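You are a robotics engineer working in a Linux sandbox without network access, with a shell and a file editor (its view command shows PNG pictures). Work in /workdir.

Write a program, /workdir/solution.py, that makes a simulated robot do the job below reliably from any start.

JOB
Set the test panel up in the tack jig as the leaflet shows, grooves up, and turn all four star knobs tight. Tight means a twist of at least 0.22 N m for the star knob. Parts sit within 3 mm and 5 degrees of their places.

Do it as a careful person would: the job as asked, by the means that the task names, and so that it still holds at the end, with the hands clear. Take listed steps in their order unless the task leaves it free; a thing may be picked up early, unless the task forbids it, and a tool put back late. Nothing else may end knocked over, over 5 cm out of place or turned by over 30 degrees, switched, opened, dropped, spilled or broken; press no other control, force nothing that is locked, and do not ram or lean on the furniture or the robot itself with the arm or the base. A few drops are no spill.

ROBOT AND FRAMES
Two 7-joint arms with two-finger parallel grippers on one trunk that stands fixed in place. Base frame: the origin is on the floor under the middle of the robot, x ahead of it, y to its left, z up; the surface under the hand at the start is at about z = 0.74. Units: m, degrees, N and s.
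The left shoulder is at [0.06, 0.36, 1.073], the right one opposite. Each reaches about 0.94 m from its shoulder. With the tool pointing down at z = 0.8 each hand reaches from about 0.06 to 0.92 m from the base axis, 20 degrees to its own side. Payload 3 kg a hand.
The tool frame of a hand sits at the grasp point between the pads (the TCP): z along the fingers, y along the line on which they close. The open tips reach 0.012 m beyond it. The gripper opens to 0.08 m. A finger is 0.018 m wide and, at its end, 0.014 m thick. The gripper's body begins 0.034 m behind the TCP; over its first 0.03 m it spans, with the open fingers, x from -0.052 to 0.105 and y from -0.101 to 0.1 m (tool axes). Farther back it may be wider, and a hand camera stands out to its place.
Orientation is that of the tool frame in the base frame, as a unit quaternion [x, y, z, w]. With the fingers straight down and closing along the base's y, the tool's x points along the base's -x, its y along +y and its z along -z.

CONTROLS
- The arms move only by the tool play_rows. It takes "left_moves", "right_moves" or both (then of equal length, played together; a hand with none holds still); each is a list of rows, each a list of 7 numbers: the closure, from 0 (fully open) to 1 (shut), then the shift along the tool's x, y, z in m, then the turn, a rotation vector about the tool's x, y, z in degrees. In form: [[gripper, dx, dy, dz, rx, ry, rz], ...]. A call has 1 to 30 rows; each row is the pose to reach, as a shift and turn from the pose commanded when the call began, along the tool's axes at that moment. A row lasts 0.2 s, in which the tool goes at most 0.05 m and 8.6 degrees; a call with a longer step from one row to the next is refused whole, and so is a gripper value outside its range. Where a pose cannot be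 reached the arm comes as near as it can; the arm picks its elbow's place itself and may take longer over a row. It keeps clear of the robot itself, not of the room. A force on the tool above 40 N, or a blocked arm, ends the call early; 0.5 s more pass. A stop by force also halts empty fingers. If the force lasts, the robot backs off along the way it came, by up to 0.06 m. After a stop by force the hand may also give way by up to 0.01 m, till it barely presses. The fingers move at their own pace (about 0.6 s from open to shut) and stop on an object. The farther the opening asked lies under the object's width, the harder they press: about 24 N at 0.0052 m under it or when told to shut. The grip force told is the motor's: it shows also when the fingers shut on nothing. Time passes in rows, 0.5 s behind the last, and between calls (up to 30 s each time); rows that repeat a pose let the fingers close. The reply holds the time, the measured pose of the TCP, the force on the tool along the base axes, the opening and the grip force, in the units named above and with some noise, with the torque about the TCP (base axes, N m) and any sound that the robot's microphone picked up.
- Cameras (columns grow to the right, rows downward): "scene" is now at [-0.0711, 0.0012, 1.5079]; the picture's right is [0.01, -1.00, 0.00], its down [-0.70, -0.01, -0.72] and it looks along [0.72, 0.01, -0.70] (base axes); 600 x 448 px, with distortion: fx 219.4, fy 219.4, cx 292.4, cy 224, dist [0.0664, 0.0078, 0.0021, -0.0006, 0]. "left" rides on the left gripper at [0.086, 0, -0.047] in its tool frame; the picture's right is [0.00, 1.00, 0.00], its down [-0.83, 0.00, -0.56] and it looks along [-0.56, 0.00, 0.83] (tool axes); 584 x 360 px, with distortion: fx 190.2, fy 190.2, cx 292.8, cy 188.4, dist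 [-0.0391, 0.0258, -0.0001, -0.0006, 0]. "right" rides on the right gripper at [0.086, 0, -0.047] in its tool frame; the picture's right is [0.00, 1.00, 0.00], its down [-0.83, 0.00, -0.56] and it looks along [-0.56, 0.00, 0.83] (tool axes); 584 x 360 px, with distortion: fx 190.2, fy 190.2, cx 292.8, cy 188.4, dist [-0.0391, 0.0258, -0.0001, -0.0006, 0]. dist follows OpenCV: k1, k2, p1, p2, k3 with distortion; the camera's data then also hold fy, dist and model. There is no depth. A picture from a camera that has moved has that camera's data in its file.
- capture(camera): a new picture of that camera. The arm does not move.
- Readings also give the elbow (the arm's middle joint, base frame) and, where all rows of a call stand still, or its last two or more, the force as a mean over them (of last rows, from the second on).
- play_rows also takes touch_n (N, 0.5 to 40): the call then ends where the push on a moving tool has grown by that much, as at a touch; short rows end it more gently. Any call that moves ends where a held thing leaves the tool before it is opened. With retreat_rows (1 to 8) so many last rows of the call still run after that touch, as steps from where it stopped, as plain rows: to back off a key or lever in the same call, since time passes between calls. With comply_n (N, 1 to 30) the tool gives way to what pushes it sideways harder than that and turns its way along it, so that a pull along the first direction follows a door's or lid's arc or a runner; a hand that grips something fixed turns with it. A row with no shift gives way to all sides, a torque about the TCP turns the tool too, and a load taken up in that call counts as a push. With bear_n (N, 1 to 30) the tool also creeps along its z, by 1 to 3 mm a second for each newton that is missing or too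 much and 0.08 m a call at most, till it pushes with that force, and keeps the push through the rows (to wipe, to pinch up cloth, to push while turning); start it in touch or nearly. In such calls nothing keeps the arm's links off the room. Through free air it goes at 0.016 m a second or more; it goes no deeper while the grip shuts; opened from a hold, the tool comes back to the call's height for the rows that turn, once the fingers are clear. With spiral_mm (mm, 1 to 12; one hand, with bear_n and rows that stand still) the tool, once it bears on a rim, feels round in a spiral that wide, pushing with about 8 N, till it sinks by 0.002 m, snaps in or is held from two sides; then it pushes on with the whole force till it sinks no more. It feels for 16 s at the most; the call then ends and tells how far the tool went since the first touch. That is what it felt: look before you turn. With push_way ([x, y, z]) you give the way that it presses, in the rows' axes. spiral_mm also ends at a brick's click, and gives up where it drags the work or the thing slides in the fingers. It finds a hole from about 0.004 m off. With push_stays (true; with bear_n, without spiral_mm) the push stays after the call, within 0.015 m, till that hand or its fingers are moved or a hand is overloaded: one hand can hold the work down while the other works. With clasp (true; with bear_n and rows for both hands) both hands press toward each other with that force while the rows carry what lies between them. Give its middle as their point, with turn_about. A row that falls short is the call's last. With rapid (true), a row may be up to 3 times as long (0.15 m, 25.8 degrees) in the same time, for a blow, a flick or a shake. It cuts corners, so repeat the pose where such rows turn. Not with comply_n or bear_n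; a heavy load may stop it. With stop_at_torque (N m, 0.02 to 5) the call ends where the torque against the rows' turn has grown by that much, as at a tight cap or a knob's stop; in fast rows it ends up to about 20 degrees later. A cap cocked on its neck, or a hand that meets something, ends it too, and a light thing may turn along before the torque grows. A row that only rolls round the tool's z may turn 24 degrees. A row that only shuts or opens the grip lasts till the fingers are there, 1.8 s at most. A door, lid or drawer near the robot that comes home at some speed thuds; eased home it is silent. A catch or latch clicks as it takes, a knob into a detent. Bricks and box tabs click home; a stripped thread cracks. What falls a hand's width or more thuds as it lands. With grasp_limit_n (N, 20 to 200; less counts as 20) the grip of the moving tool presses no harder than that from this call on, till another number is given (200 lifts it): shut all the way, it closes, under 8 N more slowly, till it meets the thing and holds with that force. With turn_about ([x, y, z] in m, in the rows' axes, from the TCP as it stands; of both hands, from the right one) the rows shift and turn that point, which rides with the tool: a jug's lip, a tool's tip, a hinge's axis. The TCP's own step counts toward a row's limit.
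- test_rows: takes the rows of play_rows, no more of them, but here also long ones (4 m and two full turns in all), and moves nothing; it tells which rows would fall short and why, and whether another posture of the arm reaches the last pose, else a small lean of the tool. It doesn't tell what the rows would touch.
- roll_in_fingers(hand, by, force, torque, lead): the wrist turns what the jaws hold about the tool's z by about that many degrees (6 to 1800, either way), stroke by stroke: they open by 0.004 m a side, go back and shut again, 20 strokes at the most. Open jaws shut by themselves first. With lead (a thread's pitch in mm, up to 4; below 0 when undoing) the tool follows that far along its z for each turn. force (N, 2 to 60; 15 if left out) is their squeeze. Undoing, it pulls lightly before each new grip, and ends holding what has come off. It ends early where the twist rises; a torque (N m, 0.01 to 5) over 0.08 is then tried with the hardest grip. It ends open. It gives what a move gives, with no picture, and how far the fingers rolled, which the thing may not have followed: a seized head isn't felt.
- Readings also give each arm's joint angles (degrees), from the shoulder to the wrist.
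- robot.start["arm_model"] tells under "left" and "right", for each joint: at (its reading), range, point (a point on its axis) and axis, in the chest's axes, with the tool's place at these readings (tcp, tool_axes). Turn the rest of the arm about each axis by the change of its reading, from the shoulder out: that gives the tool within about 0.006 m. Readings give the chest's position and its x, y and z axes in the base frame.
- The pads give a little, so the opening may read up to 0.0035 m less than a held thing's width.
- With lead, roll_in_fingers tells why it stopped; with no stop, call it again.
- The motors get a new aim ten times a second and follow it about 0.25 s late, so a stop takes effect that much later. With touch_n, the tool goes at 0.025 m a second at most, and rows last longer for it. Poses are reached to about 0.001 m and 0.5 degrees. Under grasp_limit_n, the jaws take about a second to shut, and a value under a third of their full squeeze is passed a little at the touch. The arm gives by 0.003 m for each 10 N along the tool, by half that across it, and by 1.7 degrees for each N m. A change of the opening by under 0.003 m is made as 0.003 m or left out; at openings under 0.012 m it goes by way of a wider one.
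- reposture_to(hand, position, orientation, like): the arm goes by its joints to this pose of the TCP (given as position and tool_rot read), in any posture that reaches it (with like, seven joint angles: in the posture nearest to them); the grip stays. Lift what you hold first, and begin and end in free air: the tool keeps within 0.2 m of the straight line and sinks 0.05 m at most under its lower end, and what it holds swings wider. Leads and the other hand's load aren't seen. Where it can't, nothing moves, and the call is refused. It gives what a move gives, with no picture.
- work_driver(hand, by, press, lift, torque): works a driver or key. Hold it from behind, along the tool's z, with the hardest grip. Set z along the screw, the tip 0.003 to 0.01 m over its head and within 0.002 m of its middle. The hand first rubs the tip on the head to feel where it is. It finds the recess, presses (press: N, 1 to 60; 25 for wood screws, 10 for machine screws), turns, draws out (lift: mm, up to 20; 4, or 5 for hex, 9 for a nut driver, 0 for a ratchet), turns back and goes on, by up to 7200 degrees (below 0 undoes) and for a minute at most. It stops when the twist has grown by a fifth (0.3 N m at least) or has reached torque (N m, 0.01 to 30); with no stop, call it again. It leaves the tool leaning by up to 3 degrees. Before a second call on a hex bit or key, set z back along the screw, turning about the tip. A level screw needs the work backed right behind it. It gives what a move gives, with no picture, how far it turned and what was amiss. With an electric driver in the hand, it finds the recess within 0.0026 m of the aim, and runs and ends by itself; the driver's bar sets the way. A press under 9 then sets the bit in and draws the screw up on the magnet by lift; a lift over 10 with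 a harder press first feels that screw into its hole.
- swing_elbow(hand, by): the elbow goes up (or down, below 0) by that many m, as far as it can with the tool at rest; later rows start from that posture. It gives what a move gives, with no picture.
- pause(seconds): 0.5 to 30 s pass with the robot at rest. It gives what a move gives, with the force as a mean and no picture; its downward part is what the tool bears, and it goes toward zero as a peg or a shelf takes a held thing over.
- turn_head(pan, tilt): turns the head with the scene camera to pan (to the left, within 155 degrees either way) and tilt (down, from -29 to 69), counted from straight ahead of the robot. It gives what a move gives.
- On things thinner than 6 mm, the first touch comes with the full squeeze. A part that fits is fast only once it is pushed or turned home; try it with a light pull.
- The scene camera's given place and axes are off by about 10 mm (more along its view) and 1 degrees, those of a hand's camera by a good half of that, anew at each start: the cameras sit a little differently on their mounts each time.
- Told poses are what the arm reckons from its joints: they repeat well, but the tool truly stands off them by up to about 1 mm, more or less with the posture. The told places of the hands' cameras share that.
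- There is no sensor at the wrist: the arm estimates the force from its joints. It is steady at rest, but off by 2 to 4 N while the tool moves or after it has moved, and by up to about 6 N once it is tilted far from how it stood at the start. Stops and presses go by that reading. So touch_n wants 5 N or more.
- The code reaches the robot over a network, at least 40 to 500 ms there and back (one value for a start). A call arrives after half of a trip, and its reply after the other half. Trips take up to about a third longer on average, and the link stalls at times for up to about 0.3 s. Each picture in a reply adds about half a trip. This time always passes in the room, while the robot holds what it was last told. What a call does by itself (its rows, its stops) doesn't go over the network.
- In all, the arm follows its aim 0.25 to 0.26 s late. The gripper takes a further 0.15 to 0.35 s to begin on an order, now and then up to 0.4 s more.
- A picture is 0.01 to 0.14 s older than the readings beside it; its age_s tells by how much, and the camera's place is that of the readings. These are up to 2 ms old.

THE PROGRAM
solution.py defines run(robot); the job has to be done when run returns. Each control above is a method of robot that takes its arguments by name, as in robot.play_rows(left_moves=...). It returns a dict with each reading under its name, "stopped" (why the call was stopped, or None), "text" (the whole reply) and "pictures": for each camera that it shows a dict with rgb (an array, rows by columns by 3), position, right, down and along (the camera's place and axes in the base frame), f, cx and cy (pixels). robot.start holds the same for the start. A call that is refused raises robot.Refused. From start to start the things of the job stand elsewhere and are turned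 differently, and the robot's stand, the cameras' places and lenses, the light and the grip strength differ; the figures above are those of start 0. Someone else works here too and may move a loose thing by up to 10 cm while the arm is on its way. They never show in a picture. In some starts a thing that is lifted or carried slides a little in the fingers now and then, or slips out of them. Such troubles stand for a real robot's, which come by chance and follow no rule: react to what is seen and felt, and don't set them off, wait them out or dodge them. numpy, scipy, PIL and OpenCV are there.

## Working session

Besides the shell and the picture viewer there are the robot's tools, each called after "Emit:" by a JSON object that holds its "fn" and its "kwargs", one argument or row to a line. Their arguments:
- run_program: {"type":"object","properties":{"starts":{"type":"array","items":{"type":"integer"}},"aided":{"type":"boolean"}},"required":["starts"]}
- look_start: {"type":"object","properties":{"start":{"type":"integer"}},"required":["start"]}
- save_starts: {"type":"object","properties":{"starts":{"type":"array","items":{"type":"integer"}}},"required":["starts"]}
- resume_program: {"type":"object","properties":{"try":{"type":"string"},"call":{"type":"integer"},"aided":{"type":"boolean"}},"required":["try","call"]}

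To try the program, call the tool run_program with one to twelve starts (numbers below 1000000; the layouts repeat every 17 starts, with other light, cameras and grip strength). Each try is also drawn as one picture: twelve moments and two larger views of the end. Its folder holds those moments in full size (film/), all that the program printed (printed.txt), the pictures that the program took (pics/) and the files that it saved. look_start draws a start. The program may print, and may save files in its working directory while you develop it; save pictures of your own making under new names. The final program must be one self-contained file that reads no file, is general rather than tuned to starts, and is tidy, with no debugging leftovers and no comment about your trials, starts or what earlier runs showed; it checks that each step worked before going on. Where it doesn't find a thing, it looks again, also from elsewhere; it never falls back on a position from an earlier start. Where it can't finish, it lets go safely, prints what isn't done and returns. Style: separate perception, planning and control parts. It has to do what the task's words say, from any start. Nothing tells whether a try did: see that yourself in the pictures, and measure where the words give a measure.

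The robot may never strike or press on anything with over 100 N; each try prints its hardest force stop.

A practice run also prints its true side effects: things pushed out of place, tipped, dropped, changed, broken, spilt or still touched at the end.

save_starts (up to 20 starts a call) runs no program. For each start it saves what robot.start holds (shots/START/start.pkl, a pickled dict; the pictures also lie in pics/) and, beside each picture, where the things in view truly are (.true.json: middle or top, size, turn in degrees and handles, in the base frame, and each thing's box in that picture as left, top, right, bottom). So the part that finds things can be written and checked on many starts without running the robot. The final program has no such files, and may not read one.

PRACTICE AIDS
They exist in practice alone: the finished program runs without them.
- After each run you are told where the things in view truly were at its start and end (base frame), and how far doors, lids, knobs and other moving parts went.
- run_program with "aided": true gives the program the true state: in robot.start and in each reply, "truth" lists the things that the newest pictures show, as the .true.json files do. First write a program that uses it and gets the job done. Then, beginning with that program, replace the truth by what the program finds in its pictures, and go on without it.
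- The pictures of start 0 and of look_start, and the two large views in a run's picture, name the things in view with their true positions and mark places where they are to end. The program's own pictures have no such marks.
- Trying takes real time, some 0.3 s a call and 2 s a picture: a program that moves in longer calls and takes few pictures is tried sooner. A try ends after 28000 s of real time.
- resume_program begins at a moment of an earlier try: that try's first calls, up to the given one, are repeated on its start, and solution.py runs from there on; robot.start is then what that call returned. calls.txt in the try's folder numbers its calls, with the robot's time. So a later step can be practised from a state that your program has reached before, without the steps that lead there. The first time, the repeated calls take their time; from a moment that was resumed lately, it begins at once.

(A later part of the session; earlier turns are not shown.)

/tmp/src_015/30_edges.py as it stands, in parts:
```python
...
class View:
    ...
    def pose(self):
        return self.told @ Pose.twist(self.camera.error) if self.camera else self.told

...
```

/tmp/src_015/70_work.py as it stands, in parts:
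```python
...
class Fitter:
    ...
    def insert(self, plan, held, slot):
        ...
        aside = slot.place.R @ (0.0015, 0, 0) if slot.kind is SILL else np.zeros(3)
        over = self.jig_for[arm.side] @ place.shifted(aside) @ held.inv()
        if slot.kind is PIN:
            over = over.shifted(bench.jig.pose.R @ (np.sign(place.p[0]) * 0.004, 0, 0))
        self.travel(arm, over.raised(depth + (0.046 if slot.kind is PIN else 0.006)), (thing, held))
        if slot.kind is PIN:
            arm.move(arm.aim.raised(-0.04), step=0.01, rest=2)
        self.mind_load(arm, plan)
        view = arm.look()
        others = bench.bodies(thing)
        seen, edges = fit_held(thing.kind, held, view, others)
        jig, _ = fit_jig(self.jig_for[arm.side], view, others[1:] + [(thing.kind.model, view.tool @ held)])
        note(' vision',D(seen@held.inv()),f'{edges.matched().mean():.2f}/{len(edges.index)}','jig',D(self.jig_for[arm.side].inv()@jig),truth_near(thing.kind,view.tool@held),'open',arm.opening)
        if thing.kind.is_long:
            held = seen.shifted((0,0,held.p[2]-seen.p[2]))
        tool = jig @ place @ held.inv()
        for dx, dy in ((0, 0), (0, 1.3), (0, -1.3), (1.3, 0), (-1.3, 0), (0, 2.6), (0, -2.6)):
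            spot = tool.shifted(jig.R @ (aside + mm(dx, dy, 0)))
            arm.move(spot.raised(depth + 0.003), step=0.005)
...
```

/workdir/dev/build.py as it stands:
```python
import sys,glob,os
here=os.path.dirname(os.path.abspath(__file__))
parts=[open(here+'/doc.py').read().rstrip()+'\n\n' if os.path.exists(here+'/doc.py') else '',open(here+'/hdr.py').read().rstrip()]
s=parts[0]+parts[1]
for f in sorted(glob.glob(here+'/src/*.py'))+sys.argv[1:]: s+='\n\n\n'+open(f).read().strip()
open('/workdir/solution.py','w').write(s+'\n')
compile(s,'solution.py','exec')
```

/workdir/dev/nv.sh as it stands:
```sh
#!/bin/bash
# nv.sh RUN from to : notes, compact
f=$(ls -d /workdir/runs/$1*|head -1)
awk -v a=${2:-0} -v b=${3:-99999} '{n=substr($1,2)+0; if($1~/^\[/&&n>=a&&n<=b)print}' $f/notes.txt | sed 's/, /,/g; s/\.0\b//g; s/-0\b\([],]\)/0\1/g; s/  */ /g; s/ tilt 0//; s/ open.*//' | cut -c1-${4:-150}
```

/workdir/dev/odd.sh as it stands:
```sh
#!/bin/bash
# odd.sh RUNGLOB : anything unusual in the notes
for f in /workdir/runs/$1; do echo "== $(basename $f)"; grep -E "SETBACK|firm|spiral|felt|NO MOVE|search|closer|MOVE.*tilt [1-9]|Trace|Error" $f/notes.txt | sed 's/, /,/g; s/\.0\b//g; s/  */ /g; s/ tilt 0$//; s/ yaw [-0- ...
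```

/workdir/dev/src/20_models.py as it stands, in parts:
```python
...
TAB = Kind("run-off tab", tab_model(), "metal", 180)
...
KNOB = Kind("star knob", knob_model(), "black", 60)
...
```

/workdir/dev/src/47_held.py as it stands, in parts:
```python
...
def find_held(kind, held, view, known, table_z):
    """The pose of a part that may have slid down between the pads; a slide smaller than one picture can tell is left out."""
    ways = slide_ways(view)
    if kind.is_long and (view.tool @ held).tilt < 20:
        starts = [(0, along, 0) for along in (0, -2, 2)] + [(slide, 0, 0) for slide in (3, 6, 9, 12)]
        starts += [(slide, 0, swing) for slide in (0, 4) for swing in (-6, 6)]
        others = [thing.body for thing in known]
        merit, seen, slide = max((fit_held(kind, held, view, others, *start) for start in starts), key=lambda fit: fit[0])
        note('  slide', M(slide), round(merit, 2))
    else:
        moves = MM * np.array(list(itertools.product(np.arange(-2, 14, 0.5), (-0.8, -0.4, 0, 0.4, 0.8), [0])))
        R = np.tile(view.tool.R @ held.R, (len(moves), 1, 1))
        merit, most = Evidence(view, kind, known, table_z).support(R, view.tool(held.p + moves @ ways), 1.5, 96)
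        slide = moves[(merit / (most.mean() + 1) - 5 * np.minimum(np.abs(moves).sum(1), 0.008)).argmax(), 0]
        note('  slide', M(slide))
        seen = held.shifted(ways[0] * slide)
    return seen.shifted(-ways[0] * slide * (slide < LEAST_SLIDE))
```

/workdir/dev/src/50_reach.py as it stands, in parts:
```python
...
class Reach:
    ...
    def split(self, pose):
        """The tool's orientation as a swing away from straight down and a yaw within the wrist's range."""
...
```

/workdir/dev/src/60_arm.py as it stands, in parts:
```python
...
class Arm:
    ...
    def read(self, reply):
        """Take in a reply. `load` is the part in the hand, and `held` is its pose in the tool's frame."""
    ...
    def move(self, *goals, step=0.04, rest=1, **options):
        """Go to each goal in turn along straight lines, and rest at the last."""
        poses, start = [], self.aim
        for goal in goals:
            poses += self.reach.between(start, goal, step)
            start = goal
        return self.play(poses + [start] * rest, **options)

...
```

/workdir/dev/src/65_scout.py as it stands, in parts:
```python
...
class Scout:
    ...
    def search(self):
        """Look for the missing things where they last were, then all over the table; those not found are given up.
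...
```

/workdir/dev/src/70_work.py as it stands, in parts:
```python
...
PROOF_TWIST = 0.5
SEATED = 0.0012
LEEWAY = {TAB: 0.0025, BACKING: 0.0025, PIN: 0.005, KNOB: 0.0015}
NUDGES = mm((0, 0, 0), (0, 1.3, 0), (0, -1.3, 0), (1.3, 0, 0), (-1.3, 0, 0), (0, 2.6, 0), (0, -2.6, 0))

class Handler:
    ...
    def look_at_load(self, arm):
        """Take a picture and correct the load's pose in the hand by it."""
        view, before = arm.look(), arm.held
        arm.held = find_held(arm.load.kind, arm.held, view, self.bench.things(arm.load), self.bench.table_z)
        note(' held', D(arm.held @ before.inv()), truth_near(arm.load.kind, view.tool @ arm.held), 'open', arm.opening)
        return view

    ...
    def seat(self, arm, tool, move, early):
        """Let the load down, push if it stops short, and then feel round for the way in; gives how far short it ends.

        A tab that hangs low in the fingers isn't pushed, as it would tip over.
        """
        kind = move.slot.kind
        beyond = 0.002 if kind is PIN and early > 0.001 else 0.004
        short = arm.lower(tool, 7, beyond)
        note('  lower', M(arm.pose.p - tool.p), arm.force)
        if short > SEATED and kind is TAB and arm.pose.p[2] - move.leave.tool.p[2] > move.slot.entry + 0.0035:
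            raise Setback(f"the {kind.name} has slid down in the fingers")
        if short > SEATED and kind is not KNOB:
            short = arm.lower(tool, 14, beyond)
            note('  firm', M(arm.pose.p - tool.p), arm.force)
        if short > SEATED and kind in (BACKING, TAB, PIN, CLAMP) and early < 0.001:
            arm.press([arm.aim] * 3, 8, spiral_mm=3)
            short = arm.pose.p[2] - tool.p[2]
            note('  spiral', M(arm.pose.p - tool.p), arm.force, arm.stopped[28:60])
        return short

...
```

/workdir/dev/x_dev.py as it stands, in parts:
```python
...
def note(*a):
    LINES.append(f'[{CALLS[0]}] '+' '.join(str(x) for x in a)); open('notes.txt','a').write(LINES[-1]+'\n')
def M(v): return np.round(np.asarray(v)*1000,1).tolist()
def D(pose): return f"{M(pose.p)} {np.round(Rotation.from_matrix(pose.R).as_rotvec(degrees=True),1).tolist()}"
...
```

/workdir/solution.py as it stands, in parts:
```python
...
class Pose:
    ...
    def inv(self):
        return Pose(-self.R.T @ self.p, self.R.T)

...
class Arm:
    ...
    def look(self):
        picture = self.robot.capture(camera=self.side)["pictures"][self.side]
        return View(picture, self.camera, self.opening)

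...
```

```bash
cd /workdir/dev; python t_st.py 2>&1 | head -15 | cut -c1-150; ./nv.sh 037_start62 464 512 130 | head -30
```

```text
108 knobs; off: 3
2.4 [-0.5, -2.3, -1.1] ok 037_start62 [439] far left roll 1060  [0.3, -0.3, -3.5]
2.3 [1.6, -1.6, -1.2] ok 037_start69 [345] far left roll 1060  [-0.5, 1.5, -4.5]
2.2 [0.8, -2.0, -0.1] ok 037_start64 [368] far left roll 1060  [-1.0, 1.8, -2.7]
2.2 [-0.4, -2.2, -0.9] OFF 037_start62 [459] near left  on nothing [-0.2, 4.4, 0.9]
1.8 [1.2, -1.4, -0.4] ok 032_start53 [984] near right roll 1080  [-1.1, 1.6, -1.3]
1.8 [0.6, -1.7, -0.9] ok 037_start66 [364] far left roll 1060  [-0.8, 1.7, -5.2]
1.8 [-0.2, -1.8, -0.1] ok 022_start40 [348] near left  roll 600  [-0.4, 0.1, -0.9]
1.7 [1.5, 0.7, -2.2] ok 024_start46 [717] far right   roll 980  [0.7, 1.1, -4.2]
1.7 [1.0, -1.4, -1.1] ok 030_start48 [343] far left roll 1060  [-1.1, 2.0, -2.8]
1.7 [0.8, -1.5, -0.8] ok 030_start47 [333] far left  roll 1060  [0.0, 0.7, -2.7]
2.2 [-0.4, -2.2, -0.9] OFF 037_start62 [459] near left  on nothing [-0.2, 4.4, 0.9]
0.7 [0.7, -0.1, 0.3] OFF 030_start52 [445] near right  on nothing [0.0, 1.0, -3.6]
0.2 [-0.0, -0.2, 0.8] OFF 032_start53 [796] far right  on nothing [-0.4, 0.6, 4.1]
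(' run-off tab', 12.4, 1, '035_start59', '[104]')
[464] SETBACK the star knob came off its stud
[472] search star knob [693.7,149.7,844.8] at [533.8,41.4,761.2] 134 0.12 true [134.2,403.6,-8.2] yaw -16.6 tilt 180
[480] closer star knob [533.8,41.4,761.2] at [500.9,13.6,752.7] 13 -0 true [167.1,431.4,0.3] yaw -2.3 tilt 180
[488] search star knob [625,51.3,759.3] at [816.5,29.1,843.7] 115 0.13 true [-148.5,415.9,-90.7] yaw -21.2 tilt 180
[496] closer star knob [816.5,29.1,843.7] at [846.3,-27.1,778.9] 89 -0.14 true [-178.3,472.1,-25.9] yaw -12.4 tilt 180
[504] search star knob [626.2,281.3,759.3] at [669.1,446.8,752.3] 180 0.28 true [-1.1,-1.8,0.7] yaw 2 tilt 180
[512] closer star knob [669.1,446.8,752.3] at [669.1,446.8,752.3] 180 0.33 true [-1.1,-1.8,0.7] yaw 2 tilt 180
[512] sits the near left stop pin 4 0.49 [-0.4,2,0] [0,0,0.4] true [0.5,0,-1.5] yaw -3
[512] sits the far left run-off tab 4 0.39 [2,0.5,0] [0,0,0.2] true [-1,0,2.5] yaw 0 tilt 14
[512] sits the far right run-off tab 4 0.64 [0.6,-0.7,0] [0,0,-0.4] true [0,0,-0.5] yaw 0
[512] sits the near right run-off tab 4 0.82 [0.6,-0.2,0] [0,0,-0.3] true [0,0,-0.5] yaw 0
[512] sits the middle plank 4 0.71 [1.3,0.6,0] [0,0,0.1] true [1,1,0] yaw 0
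[512] sits the near left stop pin 4 0.5 [0.2,-0.3,0] [0,0,5.3] true [0.5,0,-1.5] yaw -3
[512] sits the near right stop pin 4 0.44 [-0.9,0.3,0] [0,0,3.4] true [-0.5,0,-1.5] yaw 2
[512] sits the near clamp bar 4 0.87 [0.5,-0.8,0] [0,0,0.2] true [0.5,0,0] yaw 0
[512] search run-off tab [625,51.3,759.3] at [527.7,192.2,765.7] 125 0 true [205.3,-46.2,12.3] yaw -44.9
```

```bash
cd /workdir/dev; cat > t_kn.py <<'EOF'
import glob,re,numpy as np,collections
R=collections.defaultdict(list)
for f in sorted(glob.glob('/workdir/runs/03[0-9]*/notes.txt')):
    run=f.split('/')[-2]; L=open(f).read().split('\n'); cur=None
    tr={}
    for l in open(f.replace('notes','trace')):
        m=re.match(r'\[(\d+)\] t=.* p=(\[.*?\]) F=(\[.*?\])',l)
        if m: tr[int(m.group(1))]=(np.array(eval(m.group(2))),np.array(eval(m.group(3))))
    for i,l in enumerate(L):
        m=re.search(r'FIT the (.*?) (left|right) [\d.]+ \[',l)
        if m: cur=m.group(1); side=m.group(2)
        m=re.match(r'\[(\d+)\]\s+lower (\[.*?\]) ',l)
        if m and cur and 'knob' in cur and ' roll ' in L[i+1]:
            n=int(m.group(1)); dev=np.array(eval(m.group(2)))
            stud=np.array([755+(61.5 if 'far' in cur else -61.5),50+(100 if 'left' in cur else -100)])
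            if n not in tr or n+1 not in tr: continue
            p=tr[n][0]; plan=p[:2]-dev[:2]
            h=re.search(r'true (\[.*?\])',L[i-1]); h=np.array(eval(h.group(1))) if h else np.ones(3)*99
            h=h[:2] if np.abs(h[:2]).max()<5 else np.array([np.nan]*2)
            R[cur[:-10],side].append(np.r_[plan-stud,tr[n-1][0][:2]-stud,p[:2]-stud,tr[n+1][0][:2]-stud,h,(tr[n][1]-tr[n-1][1])[:2]])
np.set_printoptions(precision=1,suppress=True,linewidth=160)
print('plan, before, touch, rollend (rel. true stud), held-true, dF')
for k,v in R.items():
    v=np.array(v); print(k,len(v)); print(' mean',np.nanmean(v,0)); print(' sd  ',np.nanstd(v,0))
EOF
python t_kn.py 2>/dev/null
```

```text
plan, before, touch, rollend (rel. true stud), held-true, dF
('far left', 'left') 19
 mean [-0.2  0.1 -0.   0.1  0.4 -0.9 -0.1  0.2 -0.7  1.3  2.1 -1.4]
 sd   [0.6 0.8 0.8 1.  0.5 0.7 0.5 0.6 0.9 0.9 2.9 1.7]
('near left', 'right') 16
 mean [-0.1 -0.6 -0.2 -0.6 -0.1 -0.2 -0.4 -0.3  nan  nan  0.2  0.4]
 sd   [0.5 0.6 0.6 0.8 0.5 0.7 0.4 0.9 nan nan 0.6 1.8]
('far right', 'right') 19
 mean [-0.8  0.  -0.8  0.1 -0.3  0.1  0.8  1.2  nan  nan  0.9  0.1]
 sd   [0.5 0.6 0.6 0.7 0.9 0.5 0.9 0.7 nan nan 2.1 0.8]
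('near right', 'right') 16
 mean [ 0.2 -0.3  0.4 -0.2  0.2  0.3  0.1  0.   nan  nan  0.2  0. ]
 sd   [0.4 0.6 0.5 0.6 0.4 0.7 0.3 0.5 nan nan 0.6 1.2]
('near left', 'left') 3
 mean [-0.3  0.8 -0.4  0.8  0.  -0.1 -0.4  2.6  0.2 -0.6  0.7 -2.2]
 sd   [0.7 0.8 0.6 0.6 0.3 0.1 0.3 1.2 0.  0.  2.  2.3]
('near right', 'left') 3
 mean [-0.5 -0.1 -0.9 -0.4  0.1 -0.5 -0.2  0.1  nan  nan  2.3 -1.9]
 sd   [0.1 0.4 0.7 0.4 0.3 0.4 0.2 0.4 nan nan 2.2 1.4]
```

```bash
cd /workdir/dev; cat > t_kn2.py <<'EOF'
import glob,re,numpy as np,collections
rows=[]
for f in sorted(glob.glob('/workdir/runs/0[23][0-9]*/notes.txt')):
    run=f.split('/')[-2]; L=open(f).read().split('\n'); cur=None
    if int(run[:3])<22: continue
    tr={}
    for l in open(f.replace('notes','trace')):
        m=re.match(r'\[(\d+)\] t=.* p=(\[.*?\]) F=(\[.*?\])',l)
        if m: tr[int(m.group(1))]=np.array(eval(m.group(2)))
    for i,l in enumerate(L):
        m=re.search(r'FIT the (.*?) (left|right) [\d.]+ \[',l)
        if m: cur=m.group(1); side=m.group(2)
        m=re.match(r'\[(\d+)\]\s+lower (\[.*?\]) ',l)
        if m and cur and 'knob' in cur and ' roll ' in L[i+1]:
            n=int(m.group(1))
            if n in tr: rows.append((round(tr[n][2]-857.5,1),'OFF' if any('came off' in x for x in L[i+1:i+5]) else 'ok',run,n,L[i+1][-40:]))
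rows.sort(reverse=True)
for r in rows[:16]: print(*r)
print(np.percentile([r[0] for r in rows],[0,10,50,80]))
EOF
python t_kn2.py
```

```text
14.9 OFF 030_start52 445 he grip shut on nothing [0.0, 1.0, -3.6]
14.0 OFF 032_start53 796 he grip shut on nothing [-0.4, 0.6, 4.1]
5.3 ok 037_start66 392 [393]   roll 1030  [-0.9, -1.2, 1.2]
4.6 ok 022_start30 421 [422]   roll 980  [-0.6, 1.3, -0.8]
4.1 ok 037_start66 440 [441]   roll 1050  [0.1, 0.3, -3.0]
4.0 ok 037_start62 439 [440]   roll 1060  [0.3, -0.3, -3.5]
2.7 ok 030_start47 374 [375]   roll 980  [2.3, 0.3, -2.4]
2.0 ok 037_start69 376 [377]   roll 1080  [-0.9, 2.6, 0.4]
1.9 ok 037_start71 483 [484]   roll 1030  [0.0, -0.8, -1.2]
1.9 ok 037_start67 332 [333]   roll 1060  [-1.3, 2.1, -1.7]
1.9 ok 030_start49 344 [345]   roll 1030  [-1.2, -0.7, -0.8]
1.8 ok 037_start67 353 [354]   roll 1030  [-0.7, -0.9, -2.5]
1.8 ok 030_start47 394 [395]   roll 1050  [0.2, 0.3, -3.2]
1.8 ok 030_start47 354 [355]   roll 1030  [0.5, 1.2, -4.5]
1.7 ok 037_start64 409 [410]   roll 980  [1.2, 2.1, -4.5]
1.6 ok 037_start71 454 [455]   roll 1060  [-1.0, 2.7, -3.6]
[-2.7  -1.    0.35  1.36]
```

```bash
cd /workdir/dev; cat > t_low.py <<'EOF'
import glob,re,numpy as np,collections
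N=collections.Counter()
for f in sorted(glob.glob('/workdir/runs/0[23][0-9]*/notes.txt')):
    run=f.split('/')[-2]; L=open(f).read().split('\n'); cur=None
    if int(run[:3])<22: continue
    for i,l in enumerate(L):
        m=re.search(r'FIT the (.*?) (left|right) [\d.]+ \[',l)
        if m: cur=m.group(1); side=m.group(2)
        m=re.match(r'\[(\d+)\]\s+lower (\[.*?\]) ',l)
        if m and cur:
            z=eval(m.group(2))[2]; N[cur.split()[-1]]+=1
            if z<-2.9: print(run,cur,l[:40],'|',L[i-2][:30] if 'slide' in L[i-2] else '',L[i-1][:75])
print(N)
EOF
python t_low.py | sed 's/, /,/g; s/  */ /g' | cut -c1-170 | tail -30
```

```text
Counter({'tab': 172,'plank': 139,'bar': 138,'pin': 131,'knob': 120})
```

```bash
cd /workdir/dev; python - <<'EOF'
p='src/70_work.py'; s=open(p).read()
s=s.replace("""        if short > SEATED and kind is TAB and arm.pose.p[2] - move.leave.tool.p[2] > move.slot.entry + 0.0035:
""","""        if (kind is KNOB or kind is TAB and short > SEATED) and arm.pose.p[2] - move.leave.tool.p[2] > MOST_SLIDE:
""")
s=s.replace("A tab that hangs low in the fingers isn't pushed, as it would tip over.","A tab or knob that hangs low in the fingers has to be gripped anew, as it would tip over.")
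s=s.replace("SEATED = 0.0012\n","SEATED = 0.0012\nMOST_SLIDE = 0.0085\n")
open(p,'w').write(s)
EOF
cat src/54_bench.py
```

```text
# ======================================================================
# Planning: what is where, and what to do next
# ======================================================================

HOVER = 0.085
THREAD_TRAVEL = 0.0075
SILL_ASIDE = mm(3.2, 0, 0)
TAKING_GAPS = (0.008, 0.005, 0.003)


@dataclass(eq=False)
class Transfer:
    """A part is taken up and left in a slot or, with no slot, on the table. It may lie off the planned pose by `slack`."""
    side: str
    thing: Thing
    grip: Grip
    take: Stand
    leave: Stand
    slot: Slot = None
    slack: float = 0.0

    @property
    def cost(self):
        return self.grip.cost + self.take.cost + self.leave.cost


@dataclass(eq=False)
class Drag:
    """The finger tips bear on a part with this force and go by these shifts; it slides along or rolls over."""
    side: str
    thing: Thing
    press: Grip
    shifts: list
    force: float = 18.0


def alike(kind, pose):
    """The (pose, cost) options that all look like the part at this pose."""
    return [(pose @ symmetry, 0.0) for symmetry in kind.symmetries]


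@contextmanager
def supposing(thing, pose):
    """For planning ahead: the thing is at this pose for the time being."""
    before, thing.pose = thing.pose, pose
    try:
        yield
    finally:
        thing.pose = before


class Bench:
    """What is known of the table: the jig, the loose things, the parts in their slots and those that are missing."""

    def __init__(self, reaches, jig, outline):
        self.reaches, self.outline = reaches, outline
        self.table_edges = ConvexHull(outline.reshape(-1, 2)).equations
        self.jig = Thing(JIG, jig)
        self.table_z = jig.p[2] - PLATE_THICKNESS
        self.slots = leaflet()
        self.loose, self.missing, self.fitted = [], [], {}

    def things(self, without=None):
        return [thing for thing in (self.jig, *self.loose, *self.fitted.values()) if thing is not without]

    def bodies(self, without=None):
        return [thing.body for thing in self.things(without)]

    def obstacles(self, without=None):
        return Obstacles(self.things(without), self.table_z)

    def open_slots(self):
        return [slot for slot in self.slots if slot not in self.fitted]

    def forget(self, thing):
        self.loose = [other for other in self.loose if other is not thing]
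        self.missing = [other for other in self.missing if other is not thing]
        self.fitted = {slot: other for slot, other in self.fitted.items() if other is not thing}

    def doubt(self, thing):
        """Book a thing as missing; its pose then only tells where to look first."""
        self.forget(thing)
        self.missing.append(thing)

    def enter(self, thing):
        """Book a thing that has been found: in an open slot if it sits there, else as loose."""
        for slot in self.open_slots():
            place = self.jig.pose @ slot.place
            rise = np.clip(thing.pose.p[2] - place.p[2], 0, THREAD_TRAVEL) * (slot.kind is KNOB)
            place = Pose(place.p + UP * rise, thing.pose.R if slot.kind is KNOB and thing.is_upright else place.R)
            if slot.kind is thing.kind and thing.distance_to(place) < (0.0027 if slot.kind in (MIDDLE, SILL) else 0.0035):
                self.fitted[slot] = Thing(slot.kind, place)
                return
        self.loose.append(thing)

    def is_astray(self, thing):
        """Whether a loose part has fallen over, or lies on the jig or on something else."""
        on_jig = (np.abs(self.jig.pose.inv()(thing.pose(thing.kind.model.cloud))[:, :2]) < JIG.half - 0.003).all(1).any()
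        return thing.kind is not RACK and (on_jig or not thing.is_upright or thing.pose.p[2] > self.table_z + 0.007)

    def inset(self, spots):
        """How far inside the table's edge the spots lie."""
        return -(spots[..., :2] @ self.table_edges[:, :2].T + self.table_edges[:, 2]).max(-1)

    def remoteness(self, spots):
        """How far the spots are, on the level, from the nearer shoulder."""
        return np.min([np.linalg.norm(spots[..., :2] - reach.shoulder[:2], axis=-1) for reach in self.reaches.values()], axis=0)

    def peril(self, spots, fall):
        """How bad it is to lose a part from this height over these spots: it may leave the table or the reach, or hit the jig."""
        room = np.minimum(self.inset(spots), 0.88 - self.remoteness(spots))
        over_jig = (np.abs((spots - self.jig.pose.p[:2]) @ self.jig.pose.R[:2, :2]) < JIG.half).all(1)
        return 3 * ramp(room / (0.04 + 1.5 * fall), 1, 0) + 30 * ramp(room, 0.03, 0) + 0.7 * over_jig

    def detours(self, kind, start, goal):
        """Lists of places by which a load may go round the jig's studs and come to its goal square on.

        A part that rolls when it is dropped is kept well away from the table's edge.
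        """
        jig = self.jig.pose
        front = -0.097 if kind in (PIN, KNOB) else -0.16
        firsts = [*jig([(x, y, 0) for x in (front, 0, 0.1) for y in (-0.22, -0.14, 0.14, 0.22)]), (start + goal) / 2]
        lasts = [goal + jig.R @ (x, y, 0) for x, y in ((-0.11, 0), (-0.16, 0), (-0.05, 0), (0.03, 0), (0, 0.06), (0, -0.06))]
        lasts += [goal + unit(start - goal) * 0.07]
        if kind in (PIN, KNOB):
            lasts = [place for place in (*lasts, jig((front, -0.06, 0)), jig((front, 0.06, 0))) if self.inset(place) > 0.11]
        return [(place,) for place in firsts + lasts] + list(itertools.product(firsts, lasts))

    def nearest_side(self, point):
        return min(self.reaches, key=lambda side: np.linalg.norm(self.reaches[side].shoulder - point))

    def covers(self, spots):
        """Whether the spots are on the table and not far beyond the arms' reach."""
        return (self.remoteness(spots) < 0.92) & (self.inset(spots) > 0)

    def area(self, centre, radius):
        """The spots round the centre, 4 mm apart, that the bench covers."""
        spots = centre[:2] + np.stack(np.meshgrid(*[np.arange(-radius, radius, 0.004)] * 2), -1).reshape(-1, 2)
        return spots[(np.linalg.norm(spots - centre[:2], axis=1) < radius) & self.covers(spots)]

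    def search_places(self):
        """Places from which, taken together, all of the table within reach can be seen closely."""
        return [self.jig.pose((x, y, 0)) for x in (-0.13, 0.07) for y in (-0.48, -0.25, 0, 0.23, 0.44)]

    def viewpoints(self, side, point):
        """Tool poses from which the hand's camera sees a place from several sides, clear of the leaflet behind the jig."""
        reach, obstacles = self.reaches[side], self.obstacles()
        point = point - self.jig.pose.R[:, 0] * max(self.jig.pose.inv()(point)[0] - 0.085, 0)
        height = max(self.table_z + 0.135, obstacles.near(point, 0.06)[:, 2].max(initial=0) + 0.06)
        poses = [reach.drawn_in(hand_pose((*point[:2], height), reach.bearing(point) + reach.sign * yaw, lean), 0.02)
                 for yaw, lean in ((70, 0), (0, 10), (-90, 0), (-180, -20))]
        return [pose for pose in poses if reach.allows(pose)]

    def slot_options(self, slot):
        """The (pose, cost) to which a part is let down at its slot; a pin may slide the last of the way alone."""
        place = self.jig.pose @ slot.place
        if slot.kind is SILL:
            return [(place @ Pose(SILL_ASIDE), 0.0)]
        if slot.kind is PIN:
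            return [((place @ Pose.flat(0, 0, 0, half + extra)).raised(up), 300 * up + abs(extra) / 20)
                    for half in (0, 180) for extra in (0, -4, 4) for up in (0, 0.004, 0.008, 0.011)]
        return alike(slot.kind, place.raised(THREAD_TRAVEL) if slot.kind is KNOB else place)

    def knob_stand(self, slot):
        """The arm and its stand for turning a knob that is on its stud, as upright as its reach allows."""
        obstacles, options = self.obstacles(self.fitted[slot]), alike(KNOB, self.jig.pose @ slot.place)
        stands = [(grip, side, best_stand(reach, grip, options, obstacles, (0.009,), 0.05))
                  for grip in grips(KNOB) for side, reach in self.reaches.items()]
        return min((row for row in stands if row[2]), key=lambda row: 3 * row[0].cost + row[2].cost, default=(None,) * 3)[1:]

    def has_room(self, kind, pose, obstacles, gap, border=0.012):
        """Whether a part could stand at this pose, with this gap to everything else and this border to the table's edge."""
        if self.inset(pose([(a * kind.half[0], b * kind.half[1], 0) for a in SIGNS for b in SIGNS])).min() < border:
            return False
        local = pose.inv()(obstacles.near(pose.p, 0.2))
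        return not (np.abs(local[local[:, 2] > 0.002, :2]) < kind.half + gap).all(1).any()

    def free_spots(self, thing, sides, count):
        """Free poses on the table that these arms reach well, the roomy ones first: before the jig for both arms, beside it for one."""
        obstacles, spots = self.obstacles(thing), []
        wanted = (-0.17, 0) if len(sides) == 2 else (-0.06, self.reaches[sides[0]].sign * 0.27)
        offsets = sorted(itertools.product(np.arange(-0.2, 0.08, 0.015), np.arange(-0.51, 0.52, 0.03)),
                         key=lambda offset: np.linalg.norm(np.subtract(offset, wanted)))
        poses = [self.jig.pose @ Pose((*offset, -PLATE_THICKNESS)) for offset in offsets]
        poses = [pose for pose in poses if all(self.reaches[side].spare(hand_pose(pose.p + UP * 0.02)) > 0.03 for side in sides)]
        for gap in (0.035, 0.02) if len(sides) == 2 else (0.06, 0.035, 0.02):
            roomy = (pose for pose in poses if all(np.linalg.norm(pose.p - spot.p) > 0.028 for spot in spots)
                     and self.has_room(thing.kind, pose, obstacles, gap, 0.012 if len(sides) == 2 else gap))
            for pose in itertools.islice(roomy, count):
                spots.append(pose)
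        return spots

    def next_move(self, slot):
        """The next move toward filling this slot, or None. Parts that are astray are seen to first."""
        for thing in sorted(filter(self.is_astray, self.loose), key=lambda thing: -thing.centre[2]):
            move = thing.kind is slot.kind and thing.is_upright and self.fit([thing], slot)
            move = move or self.topple(thing) or self.tidy(thing) or self.drag([thing]) or self.work_free(thing)
            if move:
                return move
        things = [thing for thing in self.loose if thing.kind is slot.kind and thing.is_upright]
        return (self.fit(things, slot) or self.relay(things, slot) or self.drag(things) or self.fit(things, slot, np.inf)
                or self.relay(things, slot, np.inf) or next(filter(None, (self.tidy(t) or self.work_free(t) for t in things)), None))

    def fit(self, things, slot, limit=AWKWARD):
        move = self.transfer(things, self.slot_options(slot), slot)
        return move if move and move.cost < limit else None

    def transfer(self, things, options, slot=None):
        """The cheapest way to move one of these upright things to one of the (pose, cost) options, or None."""
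        best = None
        for thing in things:
            obstacles = self.obstacles(thing)
            for grip, (side, reach) in itertools.product(sorted(grips(thing.kind), key=lambda grip: grip.cost), self.reaches.items()):
                if best and grip.cost >= best.cost:
                    break
                take = best_stand(reach, grip, alike(thing.kind, thing.pose), obstacles, TAKING_GAPS, HOVER)
                leave = take and best_stand(reach, grip, options, obstacles, (0.0025,) if slot else (0.005, 0.0025), 0.06)
                if leave and (best is None or grip.cost + take.cost + leave.cost < best.cost):
                    best = Transfer(side, thing, grip, take, leave, slot)
        return best

    def relay(self, things, slot, limit=AWKWARD):
        """A move to a place from which either arm can take the part on to its slot."""
        for thing in sorted(things, key=lambda thing: np.linalg.norm(thing.pose.p - self.jig.pose.p)):
            for spot in self.free_spots(thing, tuple(self.reaches), 14):
                first = self.transfer([thing], alike(thing.kind, spot))
                with supposing(thing, first.leave.part if first else spot):
                    if first and self.fit([thing], slot, limit):
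                        return first
        return None

    def lay_by(self, plan):
        """Stands at which the part of a transfer that has failed can be put down again."""
        options = [option for spot in self.free_spots(plan.thing, (plan.side,), 4) for option in alike(plan.thing.kind, spot)]
        aside = plan.slot and best_stand(self.reaches[plan.side], plan.grip, options, self.obstacles(plan.thing), (0.005,), 0.06)
        return [aside, plan.take] if aside else [plan.take]

    def tidy(self, thing, tilt_below=181):
        """A move that sets a part down on a free spot: upright, or else in a way that lets the next move right it further."""
        poses = [thing.pose @ symmetry for symmetry in thing.kind.symmetries]
        takes = {grip: options for grip in pinches(thing.kind) if (options := slants(grip, poses, self.table_z))}
        obstacles = self.obstacles(thing)

        @lru_cache(maxsize=None)
        def take_with(grip, side):
            stand = best_stand(self.reaches[side], grip, takes[grip], obstacles, TAKING_GAPS, HOVER)
            return stand if stand and self.comes_down_clear(thing, grip, stand) else None

        for rest in sorted((rest for rest in thing.kind.rests if rest.tilt < tilt_below), key=lambda rest: rest.tilt):
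            for move in itertools.islice(self.turnings(thing, takes, take_with, rest), 8):
                left = thing.kind.levelled(move.leave.part)
                with supposing(thing, left.raised(self.table_z - left(thing.kind.model.corners)[:, 2].min())):
                    if rest.tilt < 3 or self.topple(thing) or self.tidy(thing, rest.tilt - 5):
                        return move
        return None

    def turnings(self, thing, takes, take_with, rest):
        """Moves, the best first, that leave a part in this rest at one free spot and yaw after another."""
        kind, obstacles, given = thing.kind, self.obstacles(thing), []
        spots = {side: self.free_spots(thing, (side,), 6) for side in self.reaches}
        ways = [(grip.cost + options[0][1] + leaves[0][1] + extra, grip, leaves[0][0], leaves[0][1] + extra)
                for poses, extra in releases(kind, rest) for grip, options in takes.items() if (leaves := slants(grip, poses, 0))]
        ways.sort(key=lambda way: way[0])
        while True:
            best = None
            usable = ((*way, side) for way in ways for side in self.reaches if take_with(way[1], side))
            for least, grip, lying, cost, side in itertools.islice(usable, 200):
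                if best and least + 0.5 >= best.cost:
                    break
                options = [(spot @ Pose.flat(0, 0, 0, yaw) @ lying, cost + 0.1 * rank)
                           for rank, spot in enumerate(spots[side]) for yaw in resting_yaws(kind, lying)]
                options = [(pose, cost) for pose, cost in options if not any(
                    np.linalg.norm(pose.p - other.p) < 0.04 and pose.R[:, 2] @ other.R[:, 2] > 0.7 for other in given)]
                leave = best_stand(self.reaches[side], grip, options, obstacles, (0.006,), 0.06)
                if leave and (best is None or grip.cost + take_with(grip, side).cost + leave.cost < best.cost):
                    best = Transfer(side, thing, grip, take_with(grip, side), leave)
            if best is None:
                return
            given.append(best.leave.part)
            yield best

    def comes_down_clear(self, thing, grip, stand):
        """Whether the open hand can sink to this stand past all overhangs, and shut with only its pads on the part."""
        if Obstacles([thing], self.table_z).clearance(stand.tool, grip.width + 0.005) < 0.0005:
            return False
        everything = self.obstacles()
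        return all(everything.clearance(stand.tool.raised(rise), stand.opening) > 0.001 for rise in (0, 0.006, 0.012, 0.02, 0.03))

    def topple(self, thing):
        """A pull at the upper edge of a long part on its side or back, which rolls it a quarter turn toward upright."""
        kind, pose, heights = thing.kind, thing.pose, thing.pose(thing.kind.model.corners)[:, 2]
        if not kind.is_long or pose.tilt < 45 or abs(pose.R[2, 1]) > 0.03:
            return None
        obstacles, foot = self.obstacles(thing), np.append(thing.centre[:2], heights.min())
        for ahead in np.outer(SIGNS, unit(np.cross(pose.R[:, 1], UP))):
            shift, forward = ahead * (np.ptp(heights) + 0.007), np.cross(UP, ahead)
            if ((pose.turned(forward, 90).tilt < pose.tilt or kind is CLAMP)
                    and self.has_room(kind, Pose(foot + shift, np.column_stack([ahead, forward, UP])), obstacles, 0.006)):
                for press, side in itertools.product(toppling_presses(kind, pose, ahead), self.reaches):
                    if all(self.bears(side, press, pose.shifted(v), obstacles) for v in (0, shift, shift - UP * 0.008)):
                        return Drag(side, thing, press, [shift])
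        return None

    def work_free(self, thing):
        """A move for a part that the fingers can't get round as it lies."""
        return self.wrest(thing) or self.ease_out(thing) or self.make_room(thing)

    def wrest(self, thing):
        """For a part that leans too much for any grip: one that suits it once the closing pads have turned it more level."""
        for share in (0.5, 1.0) if thing.kind.levelled(thing.pose).angle_to(thing.pose) > 3 else ():
            with supposing(thing, thing.kind.levelled(thing.pose, share)):
                if move := self.tidy(thing):
                    return replace(move, slack=0.012)
        return None

    def make_room(self, thing):
        """A move that takes away a loose neighbour which is in the way of the hand."""
        others = [other for other in self.loose if other is not thing and other.kind is not RACK]
        for other in sorted(others, key=lambda other: other.kind.model.distance(other.pose.inv()(thing.centre)))[:3]:
            with supposing(other, other.pose.raised(-1.0)):
                helps = self.tidy(thing) or self.topple(thing) or self.ease_out(thing)
            if helps and (move := self.tidy(other)):
                return move
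        return None

    def ease_out(self, thing):
        """A short slide under the shut finger tips that brings a part that is hemmed in toward the open."""
        obstacles, fallback = self.obstacles(thing), None
        for shift, travel in self.ways_out(thing, obstacles)[:8]:
            for press, side in itertools.product(resting_presses(thing.kind, thing.pose, shift), self.reaches):
                if all(self.bears(side, press, thing.pose.shifted(shift * share), obstacles) for share in (0, 0.5, 1)):
                    move = Drag(side, thing, press, [shift], 8.0)
                    with supposing(thing, thing.pose.shifted(travel)):
                        if self.tidy(thing):
                            return move
                    fallback = fallback or move
                    break
        return fallback

    def ways_out(self, thing, obstacles):
        """The (shift of the finger tips, travel of the part) that give it more room, the best first; a pin rolls half as far."""
        kind, pose, ways = thing.kind, thing.pose, []
        if kind is PIN and pose.tilt < 60:
            return []
        near = obstacles.near(thing.centre, kind.model.radius + 0.07)
        near = near[near[:, 2] > pose(kind.model.corners)[:, 2].min() + 0.003]
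        rolling = unit(np.cross(pose.R[:, 2], UP)) * (kind is PIN)

        def gap(travel):
            return kind.model.distance(pose.shifted(travel).inv()(near)).min(initial=0.022)

        for angle, length in itertools.product(range(0, 360, 20), (0.018, 0.032, 0.05)):
            shift = turn(UP, angle)[:, 0] * length
            travel = shift - rolling * (shift @ rolling) / 2
            end = thing.centre + travel
            if (abs(shift @ rolling) < 0.0185 and self.inset(end) > min(self.inset(thing.centre), 0.04) and self.remoteness(end) < 0.86
                    and all(gap(travel * share) > min(gap(0), 0.002) - 0.0007 for share in (0.1, 0.3, 0.6, 1))):
                ways.append((gap(travel) - gap(0) - 0.08 * length, shift, travel))
        return [way[1:] for way in sorted(ways, key=lambda way: -way[0]) if way[0] > 0.001]

    def bears(self, side, press, pose, obstacles):
        """Whether this arm can well bear on a part at this pose."""
        stand = best_stand(self.reaches[side], press, [(pose, 0.0)], obstacles, (0.0,), 0.05)
        return stand is not None and stand.cost < 2.5

    def drag(self, things):
        """A short slide, lengthwise and then across, toward where a long part is easy to grip."""
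        slides = sorted(itertools.product(np.arange(-0.18, 0.181, 0.012), np.arange(-0.12, 0.121, 0.03)),
                        key=lambda v: abs(v[0]) + 1.5 * abs(v[1]))
        for limit, thing in itertools.product((0.3, 1.0, 2.5), [t for t in things if t.kind.is_long and t.is_upright]):
            obstacles, side = self.obstacles(thing), self.nearest_side(thing.pose.p)
            reach, grip = self.reaches[side], min(grips(thing.kind), key=lambda grip: grip.cost)

            def is_easy(shift):
                stand = best_stand(reach, grip, alike(thing.kind, thing.pose.shifted(shift)), obstacles, TAKING_GAPS[:1], HOVER)
                return stand and stand.cost < limit

            def bears(press, shift):
                return self.bears(side, press, thing.pose.shifted(shift), obstacles)

            usable = [press for press in presses(thing.kind) if bears(press, np.zeros(3))]
            for across, along in slides if usable and not is_easy(np.zeros(3)) else ():
                corner, end = thing.pose.R @ (0, along, 0), thing.pose.R @ (across, along, 0)
                way = [*np.linspace(np.zeros(3), corner, 5), *np.linspace(corner, end, 12)]
                if is_easy(end) and all(self.has_room(thing.kind, thing.pose.shifted(v), obstacles,
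                                                      min(0.006, np.linalg.norm(v) / 3 - 0.002)) for v in way[::-1]):
                    borne = {press: list(itertools.takewhile(lambda v: bears(press, v), way)) for press in usable}
                    press = max(usable, key=lambda press: len(borne[press]))
                    if len(borne[press]) == len(way) or len(borne[press]) > 5 and np.linalg.norm(borne[press][-1] - corner) > 0.025:
                        return Drag(side, thing, press, [corner, borne[press][-1]])
        return None
```

```bash
cd /workdir/dev; ./odd.sh '037_start71' 130; ./odd.sh '037_start64' 130;  ./odd.sh '037_start70' 130
```

```text
== 037_start71
[78] firm [-0.1,0.2,1.7] [-6.7 7.1 10.8]
[79] spiral [-1.3,2.1,-1.4] [19.4 2.8 4.5] 
[90] SETBACK the near backing bar doesn't sit right
[98] search backing bar [728.3,49.1,767.2] at [729,48.7,770.6] 20 0.44 true [-0,1.3,-0.6] tilt 20
[98] MOVE backing bar right 5.2 [729,48.7,770.6] tilt 10>0 lean -15>-15 w 18 to [779.4,-461,739.7] t=230
[120] search backing bar [779.6,-460.9,747.2] at [780,-461.3,747.2] 0 0.55 true [-0,1.3,-0.2]
[133] firm [0.3,0.2,6] [-0.1 0.6 -2.8]
[134] spiral [-0.1,0.7,2.1] [-0.4 -0.2 -1.1] ): it sank and bears again,or i
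[158] firm [-0.1,0.1,-0.9] [-1. -1.2 5.9]
[183] SETBACK the run-off tab slipped out of the fingers
[191] search run-off tab [712.6,-413.8,777.4] at [718.3,-415.2,758.2] 0 0.59 true [-0.3,1.2,-0.2]
[256] SETBACK the finger tips didn't meet the top of the sill plank
[264] search sill plank [907.6,365.3,758.7] at [967.6,410.2,758.7] 0 0.61 true [-0.6,0.8,0.3]
[272] closer sill plank [967.6,410.2,758.7] at [967.5,410.1,758.7] 0 0.58 true [-0.5,0.9,0.3]
[331] firm [0.2,0.4,2.9] [ 0.6 -0.3 5.5]
[416] firm [0.3,0.3,11.3] [ 3.4 -0.7 -2. ]
[417] spiral [0.8,1.8,-0.6] [ 0.8 -1.1 -1.1] : it sank and bears again,or is
[479] felt 2.9
== 037_start64
[48] firm [0,-0.4,-0.4] [-2.1 0.7 2.8]
[91] firm [-0.4,0.2,-0.7] [ 0. -2.4 -0.4]
[106] firm [0.1,-0.8,-0.6] [-2.5 0.4 6.6]
[122] firm [0.2,0.3,-0.5] [-1.8 0.9 2. ]
[134] SETBACK the grip missed the run-off tab
[142] search run-off tab [562.6,-306.5,758.4] at [591.1,-377.3,758.4] 0 0.54 true [-0.1,0.3,-0.4]
[150] closer run-off tab [591.1,-377.3,758.4] at [590.7,-377.2,758.4] 0 0.54 true [0.3,0.2,-0.4]
[328] firm [0.2,0.3,5.2] [-1.1 1.8 -2.1]
[329] spiral [-0.5,0.2,-0.2] [-0.9 -0.2 -1.9] : it sank and bears again,or is
[353] firm [-0.2,0,-0.1] [ 0.7 -1.5 3.6]
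== 037_start70
[48] firm [0.2,0.4,2.1] [-3.7 3.2 7.4]
[49] spiral [-0.6,0.5,0] [ 1.1 1. -1.9] : it sank and bears again,or is
[93] firm [-0.5,0,-0.3] [-8.1 0.6 7.1]
[108] firm [-0.5,0.4,3.8] [-1.8 0.1 1.7]
[109] spiral [-2.7,0.1,-0.1] [-1.1 -0.7 1.5] : it sank and bears again,or is
[136] SETBACK the grip missed the run-off tab
[144] search run-off tab [604.6,-297.6,757.8] at [616.5,-368.4,757.8] 0 0.46 true [0.5,0.4,0.2]
[152] closer run-off tab [616.5,-368.4,757.8] at [616.3,-368.2,757.8] 0 0.52 true [0.7,0.2,0.2]
[339] firm [0.4,0,5.9] [ 0.4 -1.2 -2.6]
[340] spiral [-0.1,1.1,0.5] [-0.2 -1.7 -1.6] : it sank and bears again,or is
```

```bash
cd /workdir/dev; python - <<'EOF'
p='src/70_work.py'; s=open(p).read()
s=s.replace("""        view, before = arm.look(), arm.held
        arm.held = find_held(""","""        view = arm.look()
        note_held(arm.held)
        arm.held = find_held(""").replace("D(arm.held @ before.inv())","D(arm.held @ HELD[0].inv())")
open(p,'w').write(s)
p='src/47_held.py'; s=open(p).read()
s=s.replace("merit, seen, slide = max(","_, seen, slide = max(").replace("note('  slide', M(slide), round(merit, 2))","note('  slide', M(slide), round(_, 2))")
open(p,'w').write(s)
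p='x_dev.py'; s=open(p).read()
s=s.replace("def M(v):","HELD=[None]\ndef note_held(h): HELD[0]=h\ndef M(v):",1)
open(p,'w').write(s)
EOF
cat > final.py <<'EOF'
import os,re,ast,subprocess,sys,collections
here=os.path.dirname(os.path.abspath(__file__))
subprocess.run([sys.executable,here+'/build.py'],check=True)
s=open('/workdir/solution.py').read()
s=''.join(l for l in s.splitlines(True) if not re.match(r'\s*note(_held)?\(',l))
tree=ast.parse(s); open('/workdir/solution.py','w').write(s)
assert 'note' not in s.replace('noted','')
# unused locals, parameters, globals, attributes
loads=collections.Counter(); attrs=collections.Counter()
for n in ast.walk(tree):
    if isinstance(n,ast.Name) and isinstance(n.ctx,ast.Load): loads[n.id]+=1
    if isinstance(n,ast.Attribute) and isinstance(n.ctx,ast.Load): attrs[n.attr]+=1
import builtins
defined=set(dir(builtins))
for n in ast.walk(tree):
    if isinstance(n,ast.Name) and isinstance(n.ctx,ast.Store): defined.add(n.id)
    if isinstance(n,(ast.FunctionDef,ast.ClassDef)): defined.add(n.name)
    if isinstance(n,ast.arg): defined.add(n.arg)
    if isinstance(n,ast.alias): defined.add(n.asname or n.name)
    if isinstance(n,ast.ExceptHandler) and n.name: defined.add(n.name)
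print('undefined',[k for k in loads if k not in defined])
for f in ast.walk(tree):
    if isinstance(f,ast.FunctionDef):
        L={n.id for n in ast.walk(f) if isinstance(n,ast.Name) and isinstance(n.ctx,ast.Load)}
        S={n.id for n in ast.walk(f) if isinstance(n,ast.Name) and isinstance(n.ctx,ast.Store)}|{a.arg for a in f.args.args}
        u=S-L-{'_','self','cls'}
        if u: print('unused in',f.name,u)
        if not(loads[f.name] or attrs[f.name] or f.name.startswith('__') or f.name=='run'): print('unused def',f.name)
for n in tree.body:
    if isinstance(n,ast.Assign):
        for t in ast.walk(n):
            if isinstance(t,ast.Name) and isinstance(t.ctx,ast.Store) and not loads[t.id]: print('unused global',t.id)
    if isinstance(n,(ast.Import,ast.ImportFrom)):
        for a in n.names:
            if not loads[a.asname or a.name]: print('unused import',a.name)
print('unused attrs',{n.attr for n in ast.walk(tree) if isinstance(n,ast.Attribute) and isinstance(n.ctx,ast.Store) and not attrs[n.attr]})
print(len(s.splitlines()),'lines; longest',max(map(len,s.splitlines())),'over 130:',sum(len(l)>130 for l in s.splitlines()))
EOF
python final.py
```

```text
undefined []
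unused in jig_edges {'facing_upper'}
unused in plate_edges {'facing_lower', 'facing_upper'}
unused in top_edges {'facing_lower', 'facing_upper'}
unused def mount
unused attrs {'outline'}
2756 lines; longest 150 over 130: 29
```

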